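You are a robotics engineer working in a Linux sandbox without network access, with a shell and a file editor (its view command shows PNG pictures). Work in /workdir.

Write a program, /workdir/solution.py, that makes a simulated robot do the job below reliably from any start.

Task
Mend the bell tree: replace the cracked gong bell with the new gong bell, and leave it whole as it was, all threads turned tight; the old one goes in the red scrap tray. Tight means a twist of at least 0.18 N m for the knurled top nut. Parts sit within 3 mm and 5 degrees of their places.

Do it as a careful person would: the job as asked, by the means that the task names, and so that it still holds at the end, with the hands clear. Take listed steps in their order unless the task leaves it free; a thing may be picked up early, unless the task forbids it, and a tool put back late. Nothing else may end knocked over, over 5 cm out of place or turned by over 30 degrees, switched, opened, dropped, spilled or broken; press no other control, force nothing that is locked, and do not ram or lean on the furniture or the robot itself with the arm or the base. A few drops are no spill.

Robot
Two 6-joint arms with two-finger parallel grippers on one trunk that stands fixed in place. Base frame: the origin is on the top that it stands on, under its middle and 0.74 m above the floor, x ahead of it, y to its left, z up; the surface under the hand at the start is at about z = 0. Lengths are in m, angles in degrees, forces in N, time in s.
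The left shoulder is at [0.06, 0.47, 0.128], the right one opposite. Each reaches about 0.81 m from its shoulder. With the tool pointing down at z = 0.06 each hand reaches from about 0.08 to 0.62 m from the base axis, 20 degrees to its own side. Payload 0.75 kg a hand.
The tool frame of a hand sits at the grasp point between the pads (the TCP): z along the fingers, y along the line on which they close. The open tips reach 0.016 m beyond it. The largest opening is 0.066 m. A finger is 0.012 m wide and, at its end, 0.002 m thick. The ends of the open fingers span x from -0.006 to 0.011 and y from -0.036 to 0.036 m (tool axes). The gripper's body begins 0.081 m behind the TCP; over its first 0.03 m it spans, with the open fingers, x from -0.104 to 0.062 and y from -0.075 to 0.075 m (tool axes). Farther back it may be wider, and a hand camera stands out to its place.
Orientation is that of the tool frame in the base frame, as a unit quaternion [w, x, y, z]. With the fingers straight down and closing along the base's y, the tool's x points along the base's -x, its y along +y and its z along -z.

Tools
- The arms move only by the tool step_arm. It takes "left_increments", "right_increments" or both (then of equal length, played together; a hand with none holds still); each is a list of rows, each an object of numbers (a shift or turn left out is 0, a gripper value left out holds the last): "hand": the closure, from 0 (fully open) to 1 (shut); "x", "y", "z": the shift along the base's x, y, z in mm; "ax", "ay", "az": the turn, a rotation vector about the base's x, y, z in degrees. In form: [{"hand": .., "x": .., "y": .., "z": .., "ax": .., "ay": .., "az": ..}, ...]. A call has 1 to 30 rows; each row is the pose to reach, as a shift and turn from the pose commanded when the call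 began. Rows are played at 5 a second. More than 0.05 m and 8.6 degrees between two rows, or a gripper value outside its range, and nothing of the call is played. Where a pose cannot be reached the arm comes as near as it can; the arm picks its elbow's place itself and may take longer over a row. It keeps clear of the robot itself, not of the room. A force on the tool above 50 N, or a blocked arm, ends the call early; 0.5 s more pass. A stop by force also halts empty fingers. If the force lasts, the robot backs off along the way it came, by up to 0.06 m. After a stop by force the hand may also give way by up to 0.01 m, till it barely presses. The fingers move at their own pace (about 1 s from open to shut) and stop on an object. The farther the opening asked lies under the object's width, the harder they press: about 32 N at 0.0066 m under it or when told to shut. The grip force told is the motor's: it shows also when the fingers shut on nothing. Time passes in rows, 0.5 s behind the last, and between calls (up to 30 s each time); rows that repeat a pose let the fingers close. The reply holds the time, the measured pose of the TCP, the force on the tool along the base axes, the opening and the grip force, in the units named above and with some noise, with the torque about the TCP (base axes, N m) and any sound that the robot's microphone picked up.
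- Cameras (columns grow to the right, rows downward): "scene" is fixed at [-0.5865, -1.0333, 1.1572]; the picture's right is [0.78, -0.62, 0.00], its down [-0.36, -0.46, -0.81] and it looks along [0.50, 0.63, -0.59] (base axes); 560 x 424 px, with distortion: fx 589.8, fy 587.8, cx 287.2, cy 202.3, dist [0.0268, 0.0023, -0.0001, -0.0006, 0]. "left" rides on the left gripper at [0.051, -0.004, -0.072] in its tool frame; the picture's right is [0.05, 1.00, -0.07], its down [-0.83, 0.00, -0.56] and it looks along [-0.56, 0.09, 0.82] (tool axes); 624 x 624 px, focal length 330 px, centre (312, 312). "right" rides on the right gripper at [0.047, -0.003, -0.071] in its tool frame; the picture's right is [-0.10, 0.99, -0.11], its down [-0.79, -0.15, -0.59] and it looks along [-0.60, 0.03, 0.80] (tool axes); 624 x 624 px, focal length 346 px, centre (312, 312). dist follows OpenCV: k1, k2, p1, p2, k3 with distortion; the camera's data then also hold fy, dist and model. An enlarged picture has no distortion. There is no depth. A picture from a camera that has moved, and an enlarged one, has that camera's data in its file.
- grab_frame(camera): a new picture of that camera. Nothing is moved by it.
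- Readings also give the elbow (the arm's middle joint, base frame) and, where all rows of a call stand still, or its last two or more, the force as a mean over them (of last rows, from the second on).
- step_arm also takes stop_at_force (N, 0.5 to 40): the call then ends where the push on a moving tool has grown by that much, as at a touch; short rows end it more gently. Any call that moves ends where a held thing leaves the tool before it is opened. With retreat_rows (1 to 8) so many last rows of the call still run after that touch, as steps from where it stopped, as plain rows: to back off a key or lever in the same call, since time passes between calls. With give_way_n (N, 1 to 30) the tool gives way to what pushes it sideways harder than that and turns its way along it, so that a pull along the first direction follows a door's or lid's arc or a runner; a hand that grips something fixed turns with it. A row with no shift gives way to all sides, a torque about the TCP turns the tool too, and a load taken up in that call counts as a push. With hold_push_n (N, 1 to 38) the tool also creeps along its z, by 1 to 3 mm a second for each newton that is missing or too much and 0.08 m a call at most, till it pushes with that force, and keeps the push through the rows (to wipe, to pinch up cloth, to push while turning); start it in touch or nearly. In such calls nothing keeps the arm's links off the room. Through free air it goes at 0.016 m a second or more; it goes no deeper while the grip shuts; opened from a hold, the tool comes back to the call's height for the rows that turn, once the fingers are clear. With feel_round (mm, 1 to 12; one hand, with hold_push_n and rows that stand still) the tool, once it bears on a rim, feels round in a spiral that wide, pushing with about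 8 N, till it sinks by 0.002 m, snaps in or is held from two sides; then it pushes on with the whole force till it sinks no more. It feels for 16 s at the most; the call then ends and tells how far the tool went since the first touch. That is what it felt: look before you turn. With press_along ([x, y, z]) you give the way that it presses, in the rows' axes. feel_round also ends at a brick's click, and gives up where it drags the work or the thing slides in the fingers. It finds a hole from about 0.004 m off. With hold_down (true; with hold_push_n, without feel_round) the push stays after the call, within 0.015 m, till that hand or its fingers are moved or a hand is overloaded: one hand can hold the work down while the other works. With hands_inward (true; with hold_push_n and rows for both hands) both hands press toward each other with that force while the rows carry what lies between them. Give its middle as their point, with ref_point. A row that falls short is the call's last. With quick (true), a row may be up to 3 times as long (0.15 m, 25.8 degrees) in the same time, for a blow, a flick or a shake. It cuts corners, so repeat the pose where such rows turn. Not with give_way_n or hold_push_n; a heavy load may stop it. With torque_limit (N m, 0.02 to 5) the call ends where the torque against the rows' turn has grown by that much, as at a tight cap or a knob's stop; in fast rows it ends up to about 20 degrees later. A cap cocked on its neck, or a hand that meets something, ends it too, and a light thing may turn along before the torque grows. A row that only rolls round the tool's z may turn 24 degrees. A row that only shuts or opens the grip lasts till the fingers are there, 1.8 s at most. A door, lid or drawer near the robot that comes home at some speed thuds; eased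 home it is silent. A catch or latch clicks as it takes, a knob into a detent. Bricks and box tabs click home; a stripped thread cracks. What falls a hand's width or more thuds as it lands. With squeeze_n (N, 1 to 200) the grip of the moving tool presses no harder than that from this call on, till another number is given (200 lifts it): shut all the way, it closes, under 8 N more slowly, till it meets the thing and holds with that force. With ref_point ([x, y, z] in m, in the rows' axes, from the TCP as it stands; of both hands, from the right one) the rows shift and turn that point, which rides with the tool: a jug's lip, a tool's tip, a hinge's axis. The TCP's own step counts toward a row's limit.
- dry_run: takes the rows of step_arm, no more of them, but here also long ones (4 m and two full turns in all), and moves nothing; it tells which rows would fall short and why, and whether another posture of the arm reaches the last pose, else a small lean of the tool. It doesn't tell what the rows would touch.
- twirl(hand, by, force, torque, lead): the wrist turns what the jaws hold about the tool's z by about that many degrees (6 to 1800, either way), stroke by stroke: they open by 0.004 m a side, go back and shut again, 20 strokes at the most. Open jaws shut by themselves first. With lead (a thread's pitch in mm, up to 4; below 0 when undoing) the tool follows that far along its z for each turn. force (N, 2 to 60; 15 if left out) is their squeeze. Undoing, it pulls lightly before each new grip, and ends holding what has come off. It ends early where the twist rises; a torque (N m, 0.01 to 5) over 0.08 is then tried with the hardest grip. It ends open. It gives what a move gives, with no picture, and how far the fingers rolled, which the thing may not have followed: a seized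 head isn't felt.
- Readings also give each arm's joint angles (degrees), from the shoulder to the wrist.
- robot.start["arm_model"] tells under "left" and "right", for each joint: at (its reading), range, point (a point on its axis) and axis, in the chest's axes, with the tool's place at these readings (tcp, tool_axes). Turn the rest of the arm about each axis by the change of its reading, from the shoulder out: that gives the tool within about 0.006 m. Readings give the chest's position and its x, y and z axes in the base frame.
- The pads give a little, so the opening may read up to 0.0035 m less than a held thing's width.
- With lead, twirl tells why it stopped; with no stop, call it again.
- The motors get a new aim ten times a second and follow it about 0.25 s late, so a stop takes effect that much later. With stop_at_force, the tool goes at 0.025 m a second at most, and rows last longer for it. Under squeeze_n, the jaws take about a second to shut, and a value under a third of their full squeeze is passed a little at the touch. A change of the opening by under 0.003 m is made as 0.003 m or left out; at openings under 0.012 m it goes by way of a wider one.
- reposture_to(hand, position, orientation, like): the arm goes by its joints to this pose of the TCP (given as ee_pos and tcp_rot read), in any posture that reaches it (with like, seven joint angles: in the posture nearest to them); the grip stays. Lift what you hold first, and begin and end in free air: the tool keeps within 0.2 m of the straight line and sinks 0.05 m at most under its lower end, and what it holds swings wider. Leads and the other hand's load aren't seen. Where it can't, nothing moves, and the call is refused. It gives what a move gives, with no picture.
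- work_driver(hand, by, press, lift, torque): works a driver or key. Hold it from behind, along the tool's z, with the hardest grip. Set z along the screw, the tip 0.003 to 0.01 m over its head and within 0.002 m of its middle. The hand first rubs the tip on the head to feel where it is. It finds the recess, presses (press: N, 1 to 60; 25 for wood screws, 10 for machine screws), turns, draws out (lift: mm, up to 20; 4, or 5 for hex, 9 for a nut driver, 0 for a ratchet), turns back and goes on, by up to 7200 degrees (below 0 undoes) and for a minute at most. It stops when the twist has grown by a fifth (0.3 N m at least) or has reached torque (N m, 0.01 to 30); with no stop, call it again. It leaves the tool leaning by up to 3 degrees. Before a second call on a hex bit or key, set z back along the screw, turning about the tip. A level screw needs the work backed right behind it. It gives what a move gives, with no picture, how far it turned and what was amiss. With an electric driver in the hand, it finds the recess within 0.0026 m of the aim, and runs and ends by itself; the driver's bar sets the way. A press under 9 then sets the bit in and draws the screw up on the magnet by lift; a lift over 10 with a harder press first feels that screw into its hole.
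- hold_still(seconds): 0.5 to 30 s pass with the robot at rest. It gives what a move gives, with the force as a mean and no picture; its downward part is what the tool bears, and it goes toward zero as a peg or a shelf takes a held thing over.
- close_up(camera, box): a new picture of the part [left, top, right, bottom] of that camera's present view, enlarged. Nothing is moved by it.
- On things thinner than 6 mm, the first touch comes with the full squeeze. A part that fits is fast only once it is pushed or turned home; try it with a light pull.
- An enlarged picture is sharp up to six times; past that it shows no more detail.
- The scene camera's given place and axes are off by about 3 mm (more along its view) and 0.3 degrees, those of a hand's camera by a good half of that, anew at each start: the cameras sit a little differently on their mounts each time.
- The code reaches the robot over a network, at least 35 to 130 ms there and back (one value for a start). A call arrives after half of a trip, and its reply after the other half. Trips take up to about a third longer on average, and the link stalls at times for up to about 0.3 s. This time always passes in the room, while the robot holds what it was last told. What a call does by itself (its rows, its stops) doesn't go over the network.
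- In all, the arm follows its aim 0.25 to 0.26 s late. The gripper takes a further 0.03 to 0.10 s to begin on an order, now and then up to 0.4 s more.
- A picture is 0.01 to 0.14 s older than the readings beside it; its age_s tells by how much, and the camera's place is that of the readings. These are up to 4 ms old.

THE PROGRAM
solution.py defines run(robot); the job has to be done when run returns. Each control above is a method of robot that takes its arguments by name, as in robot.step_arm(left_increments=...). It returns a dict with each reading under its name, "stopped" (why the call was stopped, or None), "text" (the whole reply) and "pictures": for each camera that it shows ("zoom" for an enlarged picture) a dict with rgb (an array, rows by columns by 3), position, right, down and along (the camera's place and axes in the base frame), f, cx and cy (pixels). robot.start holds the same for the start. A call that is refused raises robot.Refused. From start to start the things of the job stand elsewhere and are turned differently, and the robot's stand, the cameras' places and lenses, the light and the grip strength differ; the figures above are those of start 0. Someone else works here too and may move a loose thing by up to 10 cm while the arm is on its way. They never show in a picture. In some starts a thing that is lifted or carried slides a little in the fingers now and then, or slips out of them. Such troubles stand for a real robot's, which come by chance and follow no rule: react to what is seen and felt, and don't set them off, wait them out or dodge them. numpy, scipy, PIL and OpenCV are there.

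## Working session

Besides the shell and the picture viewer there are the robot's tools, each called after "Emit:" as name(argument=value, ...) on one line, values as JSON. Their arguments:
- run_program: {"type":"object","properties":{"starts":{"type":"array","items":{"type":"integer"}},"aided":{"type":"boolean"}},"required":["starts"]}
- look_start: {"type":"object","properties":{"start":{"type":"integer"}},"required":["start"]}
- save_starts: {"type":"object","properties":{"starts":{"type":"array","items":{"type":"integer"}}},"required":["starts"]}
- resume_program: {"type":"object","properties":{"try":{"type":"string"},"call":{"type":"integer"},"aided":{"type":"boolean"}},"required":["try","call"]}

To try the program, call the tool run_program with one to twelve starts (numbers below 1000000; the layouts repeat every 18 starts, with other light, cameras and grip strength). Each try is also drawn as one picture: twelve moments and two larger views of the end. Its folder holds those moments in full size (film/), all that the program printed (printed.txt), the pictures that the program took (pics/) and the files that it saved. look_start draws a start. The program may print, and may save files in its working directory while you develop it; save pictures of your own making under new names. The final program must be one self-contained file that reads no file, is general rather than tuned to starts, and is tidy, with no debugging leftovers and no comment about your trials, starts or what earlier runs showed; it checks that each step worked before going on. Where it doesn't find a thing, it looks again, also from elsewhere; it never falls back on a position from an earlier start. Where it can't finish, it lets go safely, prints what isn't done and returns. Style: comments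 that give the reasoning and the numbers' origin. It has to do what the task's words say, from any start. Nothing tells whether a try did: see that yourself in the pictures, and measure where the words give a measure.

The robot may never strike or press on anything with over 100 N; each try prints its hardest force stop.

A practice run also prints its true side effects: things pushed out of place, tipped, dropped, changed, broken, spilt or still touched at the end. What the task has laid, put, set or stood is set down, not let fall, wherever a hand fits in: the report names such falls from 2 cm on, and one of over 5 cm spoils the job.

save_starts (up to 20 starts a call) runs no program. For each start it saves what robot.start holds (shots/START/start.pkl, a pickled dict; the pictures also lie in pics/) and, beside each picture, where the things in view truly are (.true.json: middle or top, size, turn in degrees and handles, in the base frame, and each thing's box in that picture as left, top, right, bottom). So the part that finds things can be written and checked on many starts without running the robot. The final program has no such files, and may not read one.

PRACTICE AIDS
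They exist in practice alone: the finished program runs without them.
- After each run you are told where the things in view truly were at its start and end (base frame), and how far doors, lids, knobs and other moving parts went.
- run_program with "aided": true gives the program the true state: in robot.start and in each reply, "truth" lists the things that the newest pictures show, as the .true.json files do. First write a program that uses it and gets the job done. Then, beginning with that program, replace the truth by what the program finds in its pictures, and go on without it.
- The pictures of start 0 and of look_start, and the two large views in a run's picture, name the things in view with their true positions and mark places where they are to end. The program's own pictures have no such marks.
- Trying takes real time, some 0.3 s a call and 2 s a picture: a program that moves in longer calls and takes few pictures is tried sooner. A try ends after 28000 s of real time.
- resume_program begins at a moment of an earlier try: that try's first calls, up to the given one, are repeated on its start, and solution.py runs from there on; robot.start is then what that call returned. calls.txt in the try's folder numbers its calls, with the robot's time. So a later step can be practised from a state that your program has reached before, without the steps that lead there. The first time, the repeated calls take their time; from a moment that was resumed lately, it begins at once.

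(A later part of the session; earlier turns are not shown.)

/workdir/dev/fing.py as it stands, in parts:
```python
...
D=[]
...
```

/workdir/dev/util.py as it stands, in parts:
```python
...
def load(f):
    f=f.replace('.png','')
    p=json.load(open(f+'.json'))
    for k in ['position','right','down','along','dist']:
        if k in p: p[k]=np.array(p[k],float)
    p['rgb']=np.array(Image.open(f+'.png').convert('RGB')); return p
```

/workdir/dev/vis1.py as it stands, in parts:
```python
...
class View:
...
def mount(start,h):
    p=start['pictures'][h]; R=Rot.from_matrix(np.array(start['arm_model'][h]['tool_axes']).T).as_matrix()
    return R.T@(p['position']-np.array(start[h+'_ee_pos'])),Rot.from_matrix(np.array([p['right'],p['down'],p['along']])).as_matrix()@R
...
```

View /workdir/start0/pics/000_scene.png

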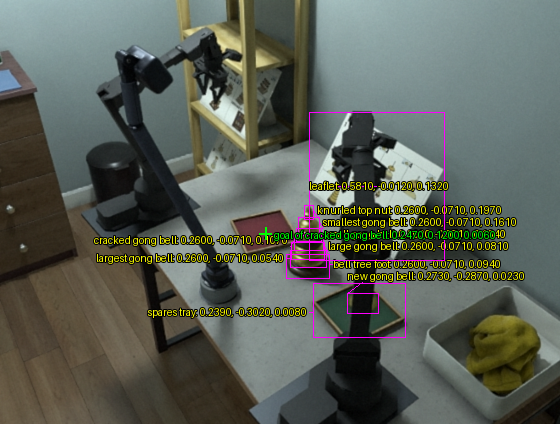

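```bash
cd /workdir; ls runs/002_start6/pics runs/007_start0/pics | head -60; cat dev/mont.py; cat dev/lay.py; python3 dev/lay.py; python3 - <<'E'
import pickle
d=pickle.load(open('/workdir/shots/0/start.pkl','rb'))
print(d.keys()); print(d['arm_model']['right'])
E
```

```text
runs/002_start6/pics:
000_left.json
000_left.png
000_right.json
000_right.png
000_scene.json
000_scene.png
001_zoom.json
001_zoom.png
002_zoom.json
002_zoom.png
003_zoom.json
003_zoom.png
004_zoom.json
004_zoom.png
005_zoom.json
005_zoom.png
009_right.json
009_right.png

runs/007_start0/pics:
000_left.json
000_left.png
000_right.json
000_right.png
000_scene.json
000_scene.png
005_left.json
005_left.png
007_left.json
007_left.png
009_left.json
009_left.png
012_left.json
012_left.png
014_left.json
014_left.png
016_left.json
016_left.png
019_left.json
019_left.png
021_left.json
021_left.png
024_left.json
024_left.png
026_left.json
026_left.png
028_left.json
028_left.png
030_left.json
030_left.png
033_left.json
033_left.png
035_left.json
035_left.png
037_left.json
037_left.png
040_left.json
040_left.png
042_left.json
import sys, numpy as np
from PIL import Image, ImageDraw
def mont(files, cols, out, scale=1.0, labels=None):
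    ims=[Image.open(f).convert('RGB') if isinstance(f,str) else Image.fromarray(f) for f in files]
    w=int(max(i.width for i in ims)*scale); h=int(max(i.height for i in ims)*scale)
    rows=(len(ims)+cols-1)//cols
    M=Image.new('RGB',(w*cols,h*rows))
    for k,i in enumerate(ims):
        s=min(w/i.width,h/i.height)
        i=i.resize((int(i.width*s),int(i.height*s)),Image.LANCZOS)
        ImageDraw.Draw(i).text((3,3),str(labels[k] if labels else (files[k][-32:] if isinstance(files[k],str) else k)),fill=(255,255,0))
        M.paste(i,((k%cols)*w,(k//cols)*h))
    M.save(out)
if __name__=='__main__':
    mont(sys.argv[4:],int(sys.argv[2]),sys.argv[1],float(sys.argv[3]))
import json,numpy as np,os,pickle
for s in sorted(map(int,os.listdir('shots')),key=lambda s:(s%18,s)):
    T={}
    for c in ['scene','right','left']:
        for o in json.load(open(f'shots/{s}/pics/000_{c}.true.json'))['things']: T.setdefault(o['name'],o)
    t=np.array(T['bell tree foot']['centre'][:2]); n=np.array(T['new gong bell']['centre'][:2]); r=np.array(T.get('red scrap tray',{'top':[0,0,0]})['top'][:2])
    L=np.array([.06,.47]);R=np.array([.06,-.47]); N=np.linalg.norm
    lf=T.get('leaflet',{'centre':[0,0],'yaw':0})
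    print(s%18,s,t,'L %.3f R %.3f'%(N(t-L),N(t-R)),'new',n,'tray',r, 'leaf',lf['centre'][:2],lf['yaw'],'D',T['bell tree foot']['size'][0],T['cracked gong bell']['size'][0],T['cracked gong bell']['centre'][2], T['new gong bell']['tilt'], 'cam',json.load(open(f'shots/{s}/pics/000_scene.json'))['position'])
0 0 [ 0.26  -0.071] L 0.577 R 0.446 new [ 0.273 -0.287] tray [0.247 0.12 ] leaf [0.581, -0.012] -94.0 D 0.124 0.082 0.107 0 cam [-0.5865, -1.0333, 1.1572]
0 18 [ 0.26  -0.071] L 0.577 R 0.446 new [ 0.273 -0.287] tray [0.247 0.12 ] leaf [0.581, -0.012] -94.0 D 0.124 0.082 0.107 0 cam [-0.3006, 0.7685, 0.902]
0 36 [ 0.26  -0.071] L 0.577 R 0.446 new [ 0.273 -0.287] tray [0.247 0.12 ] leaf [0.581, -0.012] -94.0 D 0.124 0.082 0.107 0 cam [-0.2363, -0.4837, 0.7769]
0 5004 [ 0.26  -0.071] L 0.577 R 0.446 new [ 0.273 -0.287] tray [0.247 0.12 ] leaf [0.581, -0.012] -94.0 D 0.124 0.082 0.107 0 cam [-0.9273, -1.474, 1.2302]
1 1 [ 0.294 -0.103] L 0.619 R 0.435 new [ 0.272 -0.318] tray [0.246 0.115] leaf [0.583, -0.148] -87.0 D 0.126 0.083 0.102 0 cam [-0.2995, 0.5668, 0.7787]
1 5005 [ 0.294 -0.103] L 0.619 R 0.435 new [ 0.272 -0.318] tray [0.246 0.115] leaf [0.583, -0.148] -87.0 D 0.126 0.083 0.102 0 cam [-0.3927, 0.7558, 1.0863]
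2 2 [0.274 0.007] L 0.510 R 0.523 new [ 0.291 -0.208] tray [0.258 0.199] leaf [0.571, -0.09] -74.0 D 0.127 0.084 0.1 0 cam [-0.0081, -0.0507, 1.0601]
2 20 [0.274 0.007] L 0.510 R 0.523 new [ 0.291 -0.208] tray [0.258 0.199] leaf [0, 0] 0 D 0.127 0.084 0.1 0 cam [-0.4265, 0.3173, 0.6574]
2 38 [0.274 0.007] L 0.510 R 0.523 new [ 0.291 -0.208] tray [0.258 0.199] leaf [0, 0] 0 D 0.127 0.084 0.1 0 cam [-0.2058, 0.3589, 0.8664]
2 56 [0.274 0.007] L 0.510 R 0.523 new [ 0.291 -0.208] tray [0.258 0.199] leaf [0.571, -0.09] -74.0 D 0.127 0.084 0.1 0 cam [-0.9579, 0.6606, 1.0851]
3 3 [0.322 0.093] L 0.459 R 0.621 new [ 0.271 -0.116] tray [0.288 0.315] leaf [0, 0] 0 D 0.13 0.086 0.106 0 cam [-0.6016, -0.7546, 0.8614]
3 21 [0.322 0.093] L 0.459 R 0.621 new [ 0.271 -0.116] tray [0.288 0.315] leaf [0, 0] 0 D 0.13 0.086 0.106 0 cam [-0.8738, -0.8835, 1.1487]
3 39 [0.322 0.093] L 0.459 R 0.621 new [ 0.271 -0.116] tray [0.288 0.315] leaf [0, 0] 0 D 0.13 0.086 0.106 0 cam [-0.9349, -1.4459, 1.4051]
3 57 [0.322 0.093] L 0.459 R 0.621 new [ 0.271 -0.116] tray [0.288 0.315] leaf [0, 0] 0 D 0.13 0.086 0.106 0 cam [-0.2661, -0.6403, 0.7225]
4 4 [ 0.257 -0.076] L 0.580 R 0.441 new [ 0.277 -0.291] tray [0.277 0.144] leaf [0.563, -0.12] -93.0 D 0.123 0.082 0.107 0 cam [-0.138, 0.6049, 0.8636]
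5 5 [ 0.266 -0.062] L 0.570 R 0.457 new [ 0.289 -0.277] tray [0.284 0.151] leaf [0.54, -0.042] -102.0 D 0.12 0.079 0.096 0 cam [-0.1789, -0.3882, 0.8302]
6 6 [ 0.256 -0.055] L 0.560 R 0.459 new [ 0.306 -0.264] tray [0.257 0.164] leaf [0.547, -0.165] -96.0 D 0.125 0.083 0.106 0 cam [0.0021, -0.827, 0.3615]
7 7 [ 0.246 -0.093] L 0.593 R 0.420 new [ 0.237 -0.308] tray [0.209 0.156] leaf [0.526, -0.124] -76.0 D 0.12 0.08 0.095 0 cam [-0.4042, 0.5578, 0.7073]
8 8 [ 0.224 -0.003] L 0.501 R 0.495 new [ 0.17  -0.212] tray [0.291 0.212] leaf [0.542, -0.014] -106.0 D 0.13 0.086 0.112 0 cam [-0.7456, -0.6152, 0.8431]
8 99998 [ 0.224 -0.003] L 0.501 R 0.495 new [ 0.17  -0.212] tray [0.291 0.212] leaf [0.542, -0.014] -106.0 D 0.13 0.086 0.112 0 cam [-0.3659, 1.1592, 1.172]
9 9 [ 0.288 -0.081] L 0.596 R 0.451 new [ 0.3   -0.296] tray [0.239 0.189] leaf [0.554, -0.076] -81.0 D 0.126 0.083 0.106 0 cam [-0.2569, 0.5559, 0.5559]
10 10 [ 0.236 -0.08 ] L 0.577 R 0.428 new [ 0.215 -0.295] tray [0.304 0.206] leaf [0.573, 0.0] -108.0 D 0.129 0.085 0.108 0 cam [0.0034, 0.9722, 1.0742]
10 1000 [ 0.236 -0.08 ] L 0.577 R 0.428 new [ 0.215 -0.295] tray [0.304 0.206] leaf [0.573, 0.0] -108.0 D 0.129 0.085 0.108 0 cam [0.0894, 0.5651, 0.9788]
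11 11 [ 0.289 -0.009] L 0.531 R 0.515 new [ 0.271 -0.223] tray [0.226 0.178] leaf [0.542, -0.067] -73.0 D 0.123 0.081 0.104 0 cam [-0.3937, 0.3471, 0.6935]
11 29 [ 0.289 -0.009] L 0.531 R 0.515 new [ 0.271 -0.223] tray [0.226 0.178] leaf [0.543, -0.067] -73.0 D 0.123 0.081 0.104 0 cam [-0.4853, 0.7323, 0.8555]
11 47 [ 0.289 -0.009] L 0.531 R 0.515 new [ 0.271 -0.223] tray [0.226 0.178] leaf [0.543, -0.067] -73.0 D 0.123 0.081 0.104 0 cam [-0.4286, 0.4632, 1.1225]
11 1001 [ 0.289 -0.009] L 0.531 R 0.515 new [ 0.271 -0.223] tray [0.226 0.178] leaf [0.542, -0.067] -73.0 D 0.123 0.081 0.104 0 cam [-0.2778, 0.5138, 0.6772]
12 12 [ 0.295 -0.047] L 0.568 R 0.484 new [ 0.243 -0.256] tray [0.321 0.195] leaf [0.578, 0.102] -93.0 D 0.123 0.081 0.098 0 cam [-0.2107, 0.8016, 0.9768]
12 1002 [ 0.295 -0.047] L 0.568 R 0.484 new [ 0.243 -0.256] tray [0.321 0.195] leaf [0.578, 0.102] -93.0 D 0.123 0.081 0.098 0 cam [-0.0025, 0.0288, 1.0317]
13 13 [ 0.272 -0.091] L 0.600 R 0.434 new [ 0.283 -0.307] tray [0.261 0.167] leaf [0.539, -0.129] -87.0 D 0.128 0.085 0.111 0 cam [-0.1634, 0.6465, 0.8254]
13 1003 [ 0.272 -0.091] L 0.600 R 0.434 new [ 0.283 -0.307] tray [0.261 0.167] leaf [0.539, -0.129] -87.0 D 0.128 0.085 0.111 0 cam [-0.2246, -0.516, 0.7899]
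14 14 [ 0.249 -0.046] L 0.550 R 0.464 new [ 0.17  -0.247] tray [0.226 0.178] leaf [0.504, -0.008] -91.0 D 0.123 0.081 0.106 0 cam [-0.2812, 0.522, 0.6579]
15 15 [ 0.253 -0.103] L 0.605 R 0.415 new [ 0.289 -0.297] tray [0 0] leaf [0.602, -0.169] -93.0 D 0.121 0.08 0.099 0 cam [-0.1567, 0.6537, 0.8247]
16 16 [ 0.285 -0.023] L 0.542 R 0.500 new [ 0.272 -0.238] tray [0.319 0.201] leaf [0.576, -0.176] -95.0 D 0.128 0.085 0.104 0 cam [0.015, 0.1599, 1.0631]
16 77776 [ 0.285 -0.023] L 0.542 R 0.500 new [ 0.272 -0.238] tray [0.319 0.201] leaf [0.576, -0.176] -95.0 D 0.128 0.085 0.104 0 cam [-0.4507, -0.6792, 1.5175]
17 17 [ 0.224 -0.044] L 0.540 R 0.456 new [ 0.19  -0.257] tray [0.202 0.225] leaf [0.481, -0.062] -105.0 D 0.124 0.082 0.098 0 cam [-1.3715, -0.9887, 1.2174]
dict_keys(['stopped', 'text', 'clock', 'left_ee_pos', 'left_tcp_rot', 'left_ft_force', 'left_wrist_torque', 'left_gripper_width', 'left_grip_force', 'left_joint angles', 'left_elbow', 'right_ee_pos', 'right_tcp_rot', 'right_ft_force', 'right_wrist_torque', 'right_gripper_width', 'right_grip_force', 'right_joint angles', 'right_elbow', 'chest position', 'chest axes', 'pictures', 'arm_model'])
{'at': [49.18, -0.14, 0.0, 71.22, 0.0, 109.85, 48.96], 'range': [[-175.0, 175.0], [-104.0, 70.0], [0.0, 0.0], [2.0, 178.0], [-175.0, 175.0], [-105.0, 126.0], [-175.0, 175.0]], 'point': [[0.06, -0.47, -0.048], [0.06, -0.47, 0.0], [0.06, -0.47, 0.0], [0.0984, -0.4255, 0.3002], [0.2221, -0.2823, 0.365], [0.284, -0.2107, 0.3974], [0.2828, -0.212, 0.2927]], 'axis': [[0.0, 0.0, 1.0], [-0.7568, 0.6537, 0.0], [0.0, 0.0, 0.0], [-0.7568, 0.6537, 0.0], [0.6184, 0.7159, 0.3242], [-0.7568, 0.6537, 0.0], [-0.0107, -0.0123, -0.9999]], 'slides': [False, False, False, False, False, False, False], 'tcp': [0.2819, -0.2132, 0.1977], 'tool_axes':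 [[-0.9999, -0.0029, 0.0099], [-0.0031, 0.9999, -0.0123], [-0.0099, -0.0123, -0.9999]]}
```

```bash
cd /workdir; python3 dev/mont.py /tmp/m.png 4 0.6 runs/002_start6/pics/000_left.png runs/002_start6/pics/000_right.png runs/002_start6/pics/00[1-5]_zoom.png runs/002_start6/pics/009_right.png runs/007_start0/pics/0{05,16,28,40}_left.png
```

```text
(no output)
```

View /tmp/m.png

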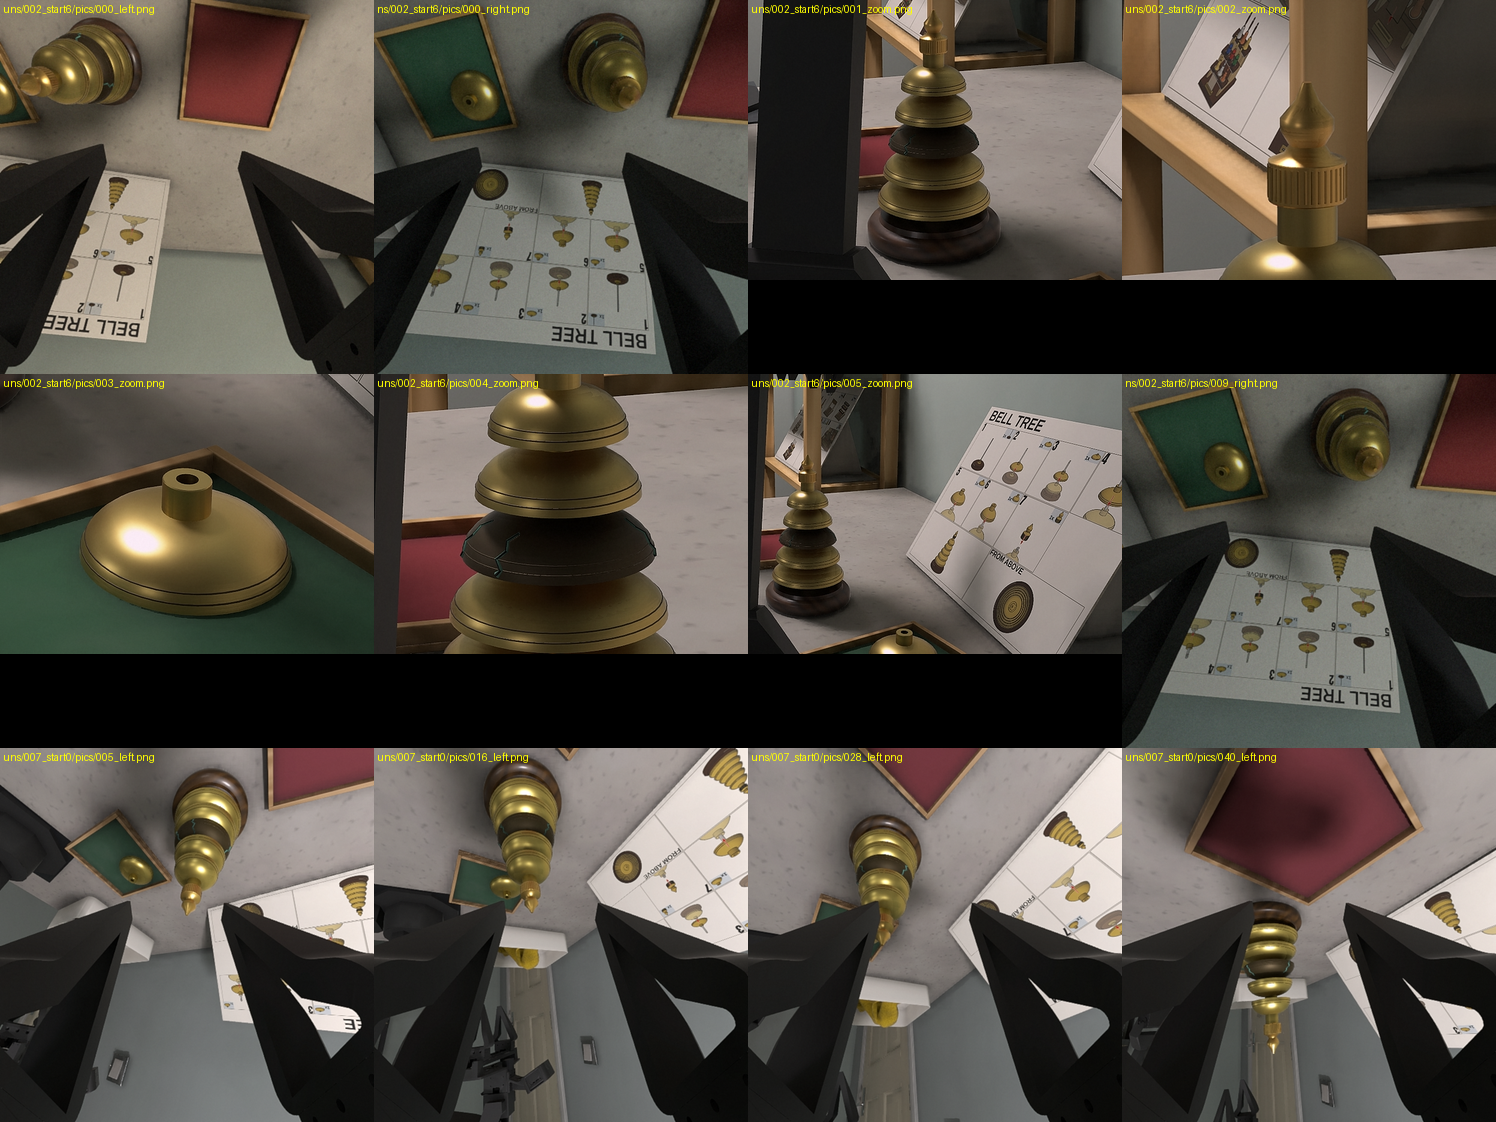

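```bash
cd /workdir; cat dev/e4.py dev/a4.py dev/fing.py; cat runs/009_start0/printed.txt | head -30
```

```text
import sys; sys.path.insert(0,'/workdir/dev')
from base import *
from kin import Kin
def run(robot):
    b=Bot(robot); T={o['name']:o for o in robot.start['truth'] if 'centre' in o}
    t=np.array(T['knurled top nut']['centre']); rec=[]
    rng=np.random.default_rng(1)
    park={'left':[0.25,0.33,0.3],'right':[0.25,-0.33,0.3]}
    for h in park: b.goto(h,park[h],toolR(azim(h,park[h])))
    for h in park:
        k=Kin(robot.start,h); az=azim(h,t); u=np.array([np.cos(np.radians(az)),np.sin(np.radians(az)),0]); w=np.cross([0,0,1],u)
        n=0; tries=0
        while n<22 and tries<3000:
            tries+=1
            back=rng.uniform(0,0.2); up=rng.uniform(0.06,0.12) if n<14 else rng.uniform(-0.08,0.06)
            if n>=13: back=rng.uniform(0.14,0.25)
            p=t-back*u+[0,0,up]+w*rng.uniform(-0.06,0.06)
            R=toolR(azim(h,p),rng.choice([0,0,0,15,30,40]),rng.choice([0,0,0,rng.uniform(-100,100)]) if n<12 else 0)
            q,e=k.ik(p,R)
            if e>1e-4 or q[2]<0.5 or q[4]>2.15: continue
            c=p+R@[.05,0,-.071]; al=R@[-.57,0,.82]; dn=R@[-.82,0,-.57]; ok=True
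            for X in (t,t-[0,0,.19]):
                d=X-c; ok&=abs(d@dn)<0.72*(d@al) and abs(d@R[:,1])<0.3*(d@al)
            if not ok: continue
            b.goto(h,p,R,hold=2,hand=0 if n%5 else 0.3); pic=b.frame(h); n+=1
            rec.append((h,{a:v for a,v in b.last.items() if a not in('pictures','truth')},pic))
        b.goto(h,b.pose(h)[0]*[1,1,0]+[0,0,.3]); b.goto(h,park[h],toolR(azim(h,park[h])))
        for hand in (0.7,1,0):
            b.shift(h,hold=8,hand=hand); rec.append(('f'+h,{a:v for a,v in b.last.items() if a not in('pictures','truth')},b.frame(h)))
    pickle.dump((dict(robot.start),rec),open('rec.pkl','wb'))
from vis1 import *; from kin import Kin
import pickle,sys
np.set_printoptions(precision=2,suppress=True,linewidth=200)
S=Shape(tree()); out={}
for s in (0,2,3,11):
    st,rec=pickle.load(open(f'../runs/007_start{s}/rec.pkl','rb')); T={o['name']:o for o in st['truth'] if 'centre' in o}
    f=T['bell tree foot']; o0=np.r_[f['centre'][:2],f['foot_top_z'][0]]; sc=(f['size'][2]+f['size'][0]+T['largest gong bell']['size'][0]+T['knurled top nut']['foot_top_z'][1]-o0[2])/(.189+.125+.106+.2178)
    for h in('left','right'):
        c,Rc=mount(st,h); obs=[]
        fv=[(inview(p,c,Rc),r[h+'_gripper_width']) for hh,r,p in rec if hh=='f'+h]
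        print(s,h,'fingers',[fingercal([x])[0]*1000 for x in fv],[x[1] for x in fv])
        x,_=fingercal(fv[2:])
        for hh,r,p in rec:
            if hh!=h: continue
            v=View(p); R=v.R.T@Rc; t=v.c-R@c; v.c=v.c+R@x
            o,a=shift_search(v,S,o0,Z,sc); o,a,_,q,sd=fit([v],S,o,a,sc)
            obs.append(dict(t=t,R=R,o=o,a=a,q=q,r=r,sd=sd))
        out[s,h]=(Kin(st,h),o0,sc,obs,c+x)
pickle.dump(out,open('a4.pkl','wb'))
for key in [(0,'right'),(2,'left')]:
    k,o0,sc,obs,c=out[key]; print(key,sc)
    for b in obs:
        Q=Rot.from_rotvec(np.cross(b['a'],Z)).as_matrix()
        print(np.array(b['r'][key[1]+'_joint angles'])[k.idx].round(),round(b['q'],2),np.degrees(b['a'][:2]),(o0-b['t']-Q@(b['o']-b['t']))*1000,b['r'][key[1]+'_wrist_torque'])
from vis0 import *; from util import *; from mont import mont
import pickle,os
np.set_printoptions(precision=2,suppress=True,linewidth=200)
def toolview(p,r,h,R=None):
    w,x,y,z=r[h+'_tcp_rot']; R=Rot.from_quat([x,y,z,w]).as_matrix() if R is None else R; t=np.array(r[h+'_ee_pos'])
    q=dict(p); q['position']=R.T@(p['position']-t)
    for k in('right','down','along'): q[k]=R.T@p[k]
    v=View(q); v.g=cv2.GaussianBlur(v.rgb.astype('f4').mean(2),(0,0),0.8); return v
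D=[]
for s in sorted(map(int,os.listdir('../shots'))):
    d=pickle.load(open(f'../shots/{s}/start.pkl','rb'))
    for h in('left','right'):
        D.append([(s,h),toolview(d['pictures'][h],d,h,Rot.from_matrix(np.array(d['arm_model'][h]['tool_axes']).T).as_matrix()),d[h+'_gripper_width']*1000])
v6=[d[1] for d in D if d[0]==(6,'right')][0]
for n,w in[('053_right',18.5),('054_zoom',18.5),('004_right',65.9),('029_right',65.9)]:
    p=load('../runs/006_start6/pics/'+n); p['position']=v6.c; p['right'],p['down'],p['along']=v6.R
    v=View(p); v.g=cv2.GaussianBlur(v.rgb.astype('f4').mean(2),(0,0),0.8); D.append([(6,'right'),v,w])
print('cam spread',np.min([d[1].c for d in D],0)*1000,np.max([d[1].c for d in D],0)*1000,'f',min(d[1].f[0] for d in D),sorted(d[1].f[0] for d in D)[-2],'along',np.min([d[1].R[2] for d in D],0),np.max([d[1].R[2] for d in D],0))
keys=sorted({d[0] for d in D})
def pts(G,w):
    A=G[0:3];B=G[3:6];C=A+[0,G[6],0];Dd=B+[G[7],G[8],-25];E=C+[G[9],G[10],-20]
    P=[];T=[]
    for a,b,n in[(E,C,16),(C,A,2),(A,B,8),(B,Dd,16)]:
        for t in (np.arange(n)+1)/(n+1): P.append(a+t*(b-a)); T.append(unit(b-a))
    P=np.array(P)+[0,w/2,0];T=np.array(T)
    return np.r_[P,P*[1,-1,1]]/1000,np.r_[T,-T*[1,-1,1]]
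G=np.array([7,0,16,-2,0,16,1.5,-8,1,6,12.]); G0=G.copy(); X=np.zeros((len(keys),6))
def pj(v,P,x): return v.px((P-v.c-x[:3]/1000)@Rot.from_rotvec(x[3:],degrees=True).as_matrix()+v.c)
for reach in [16,16,12,10,8,6,4,3,2,2]:
    rows=[];ds=[];ws=[]
    for key,v,w in D:
        i=keys.index(key); x=X[i]; P,T=pts(G,w); uv=pj(v,P,x); t=unit(pj(v,P+1e-4*T,x)-uv); n=np.c_[-t[:,1],t[:,0]]
        k=np.arange(-2*reach,2*reach+.1,.5); I=v.sample(uv[:,None]+k[:,None]*n[:,None],v.g); g=I[:,2:]-I[:,:-2]; k=k[1:-1]
        b=(g/(I[:,:-2]+10)*np.exp(-.5*(k/reach)**2)).argmax(1); ww=np.maximum(g,0)**2*(np.abs(k-k[b][:,None])<2.6)+1e-9
        ds.append((ww*k).sum(1)/ww.sum(1)); gm=g[np.arange(len(b)),b]; ws.append(gm**2/(gm**2+25))
        A=np.zeros((len(P),len(G)+X.size))
        for j in range(len(G)): A[:,j]=((pj(v,pts(G+np.eye(len(G))[j]*.01,w)[0],x)-uv)*n).sum(1)/.01
        for j in range(6): A[:,len(G)+6*i+j]=((pj(v,P,x+np.eye(6)[j]*.01)-uv)*n).sum(1)/.01
        rows.append(A)
    A=np.vstack(rows);d=np.concatenate(ds);w0=np.concatenate(ws); sg=np.r_[[3.]*len(G),np.tile([1.5,1.5,1.5,.15,.15,.15],len(keys))]; cur=np.r_[G-G0,X.ravel()]; dx=0*cur
    for c in(reach,reach/2,reach/3):
        w=w0/(1+((d-A@dx)/c)**2)**2/max(1,reach/2)**2; dx=np.linalg.solve((A.T*w)@A+np.diag(sg**-2),(A.T*w)@d-cur/sg**2)
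    G+=dx[:len(G)]; X+=dx[len(G):].reshape(X.shape); print(reach,G,np.median(np.abs(d-A@dx)))
print(X.mean(0),X.std(0),np.abs(X).max(0),X[keys.index((6,'right'))])
ims=[]
for key,v,w in D[:9]+D[-4:-1]:
    im=(255*(v.rgb/255.)**.6).astype('u1')
    for uv in pj(v,pts(G,w)[0],X[keys.index(key)]): cv2.circle(im,tuple(np.round(uv*16).astype(int)),16,(0,255,0),-1,cv2.LINE_AA,4)
    ims.append(im[170:420])
mont(ims,3,'/tmp/p.png',0.9)
('left', 'hi') resid [0.05 0.05 0.04] [0.21 0.19 0.23]
   1 [-0.05  0.25 -0.59  0.09  0.48  0.05] [0.14 0.25 0.3  0.15 0.22 0.2 ]
   -1 [-0.17 -1.36 -0.7  -0.07  0.33 -0.18] [0.12 0.26 0.46 0.14 0.32 0.18]
('left', 'in') resid [0.02 0.03 0.05] [0.2  0.15 0.34]
   1 [ 0.04  0.74 -0.11  0.16  0.09 -0.07] [0.15 0.16 0.21 0.13 0.17 0.23]
   -1 [-0.24 -0.28 -0.83 -0.13 -0.1  -0.07] [0.13 0.11 0.1  0.12 0.12 0.24]
('right', 'hi') resid [0.05 0.05 0.03] [0.19 0.16 0.25]
   1 [ 0.42  0.06 -0.01 -0.64 -0.19  0.11] [0.19 0.37 0.32 0.13 0.31 0.11]
   -1 [ 0.14 -1.49 -0.17 -0.84 -0.33 -0.07] [0.12 0.18 0.41 0.13 0.31 0.16]
('right', 'in') resid [0.03 0.05 0.09] [0.28 0.16 0.38]
   1 [ 0.37  1.02  0.02 -0.52 -0.51  0.68] [0.15 0.21 0.14 0.09 0.16 0.26]
   -1 [ 0.31  0.19 -0.7  -0.83 -0.77  0.59] [0.14 0.12 0.12 0.14 0.2  0.31]
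```

```bash
cd /workdir/dev; python3 - <<'E'
s=open('fing.py').read()
s=s.replace("print('cam spread'","""from vis1 import mount
for s_ in (0,2,3,11):
    st,rec=pickle.load(open(f'../runs/007_start{s_}/rec.pkl','rb'))
    for hh,r,p in rec:
        if hh[0]=='f' and r[hh[1:]+'_gripper_width']>0.01:
            c,R=mount(st,hh[1:]); p=dict(p); p['position']=c; p['right'],p['down'],p['along']=R
            v=View(p); v.g=cv2.GaussianBlur(v.rgb.astype('f4').mean(2),(0,0),0.8); D.append([(s_,hh[1:]),v,r[hh[1:]+'_gripper_width']*1000]); print(D[-1][0],D[-1][2])
print('cam spread'""")
s=s.replace("D[:9]+D[-4:-1]","D[-12:]")
open('fing2.py','w').write(s)
E
python3 fing2.py
```

```text
(0, 'left') 19.099999999999998
(0, 'left') 66.0
(0, 'right') 19.5
(0, 'right') 65.3
(2, 'left') 19.900000000000002
(2, 'left') 66.10000000000001
(2, 'right') 20.2
(2, 'right') 65.8
(3, 'left') 19.599999999999998
(3, 'left') 66.0
(3, 'right') 20.0
(3, 'right') 65.60000000000001
(11, 'left') 19.599999999999998
(11, 'left') 66.0
(11, 'right') 19.2
(11, 'right') 66.0
cam spread [ 43.53  -8.56 -75.08] [ 54.93   8.73 -68.63] f 295.5 374.6 along [-0.64 -0.11  0.77] [-0.5   0.1   0.86]
16 [ 9.23 -0.31 16.37 -1.2   0.14 16.67  1.71 -8.88  2.39  3.54  9.16] 0.5477634190024147
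16 [ 9.21 -0.14 16.53 -0.78 -0.12 16.64  1.51 -8.96  2.49  3.76  9.59] 0.41271264389071954
12 [ 9.16 -0.1  16.65 -0.75 -0.13 16.61  1.51 -9.    2.5   3.81  9.45] 0.32876798029200305
10 [ 9.14 -0.09 16.69 -0.74 -0.14 16.61  1.52 -9.03  2.51  3.82  9.4 ] 0.279712433659197
8 [ 9.13 -0.08 16.74 -0.74 -0.14 16.62  1.53 -9.07  2.53  3.83  9.34] 0.23049313787303533
6 [ 9.1  -0.06 16.79 -0.74 -0.14 16.63  1.53 -9.09  2.54  3.85  9.27] 0.18203484131656833
4 [ 9.08 -0.04 16.85 -0.75 -0.14 16.67  1.54 -9.08  2.53  3.88  9.18] 0.14281487707849594
3 [ 9.06 -0.02 16.89 -0.76 -0.13 16.7   1.53 -9.06  2.52  3.9   9.11] 0.12559804676785402
2 [ 9.04 -0.   16.95 -0.79 -0.11 16.76  1.52 -9.02  2.5   3.94  8.98] 0.11116401267148752
2 [ 9.03  0.   16.96 -0.79 -0.11 16.76  1.52 -9.02  2.5   3.94  8.99] 0.11116722300965674
[-0.01 -0.24 -0.01  0.01 -0.   -0.03] [1.42 1.06 1.77 0.05 0.02 0.11] [2.86 2.36 4.07 0.12 0.08 0.28] [-2.2   0.08  0.49 -0.11 -0.05  0.01]
```

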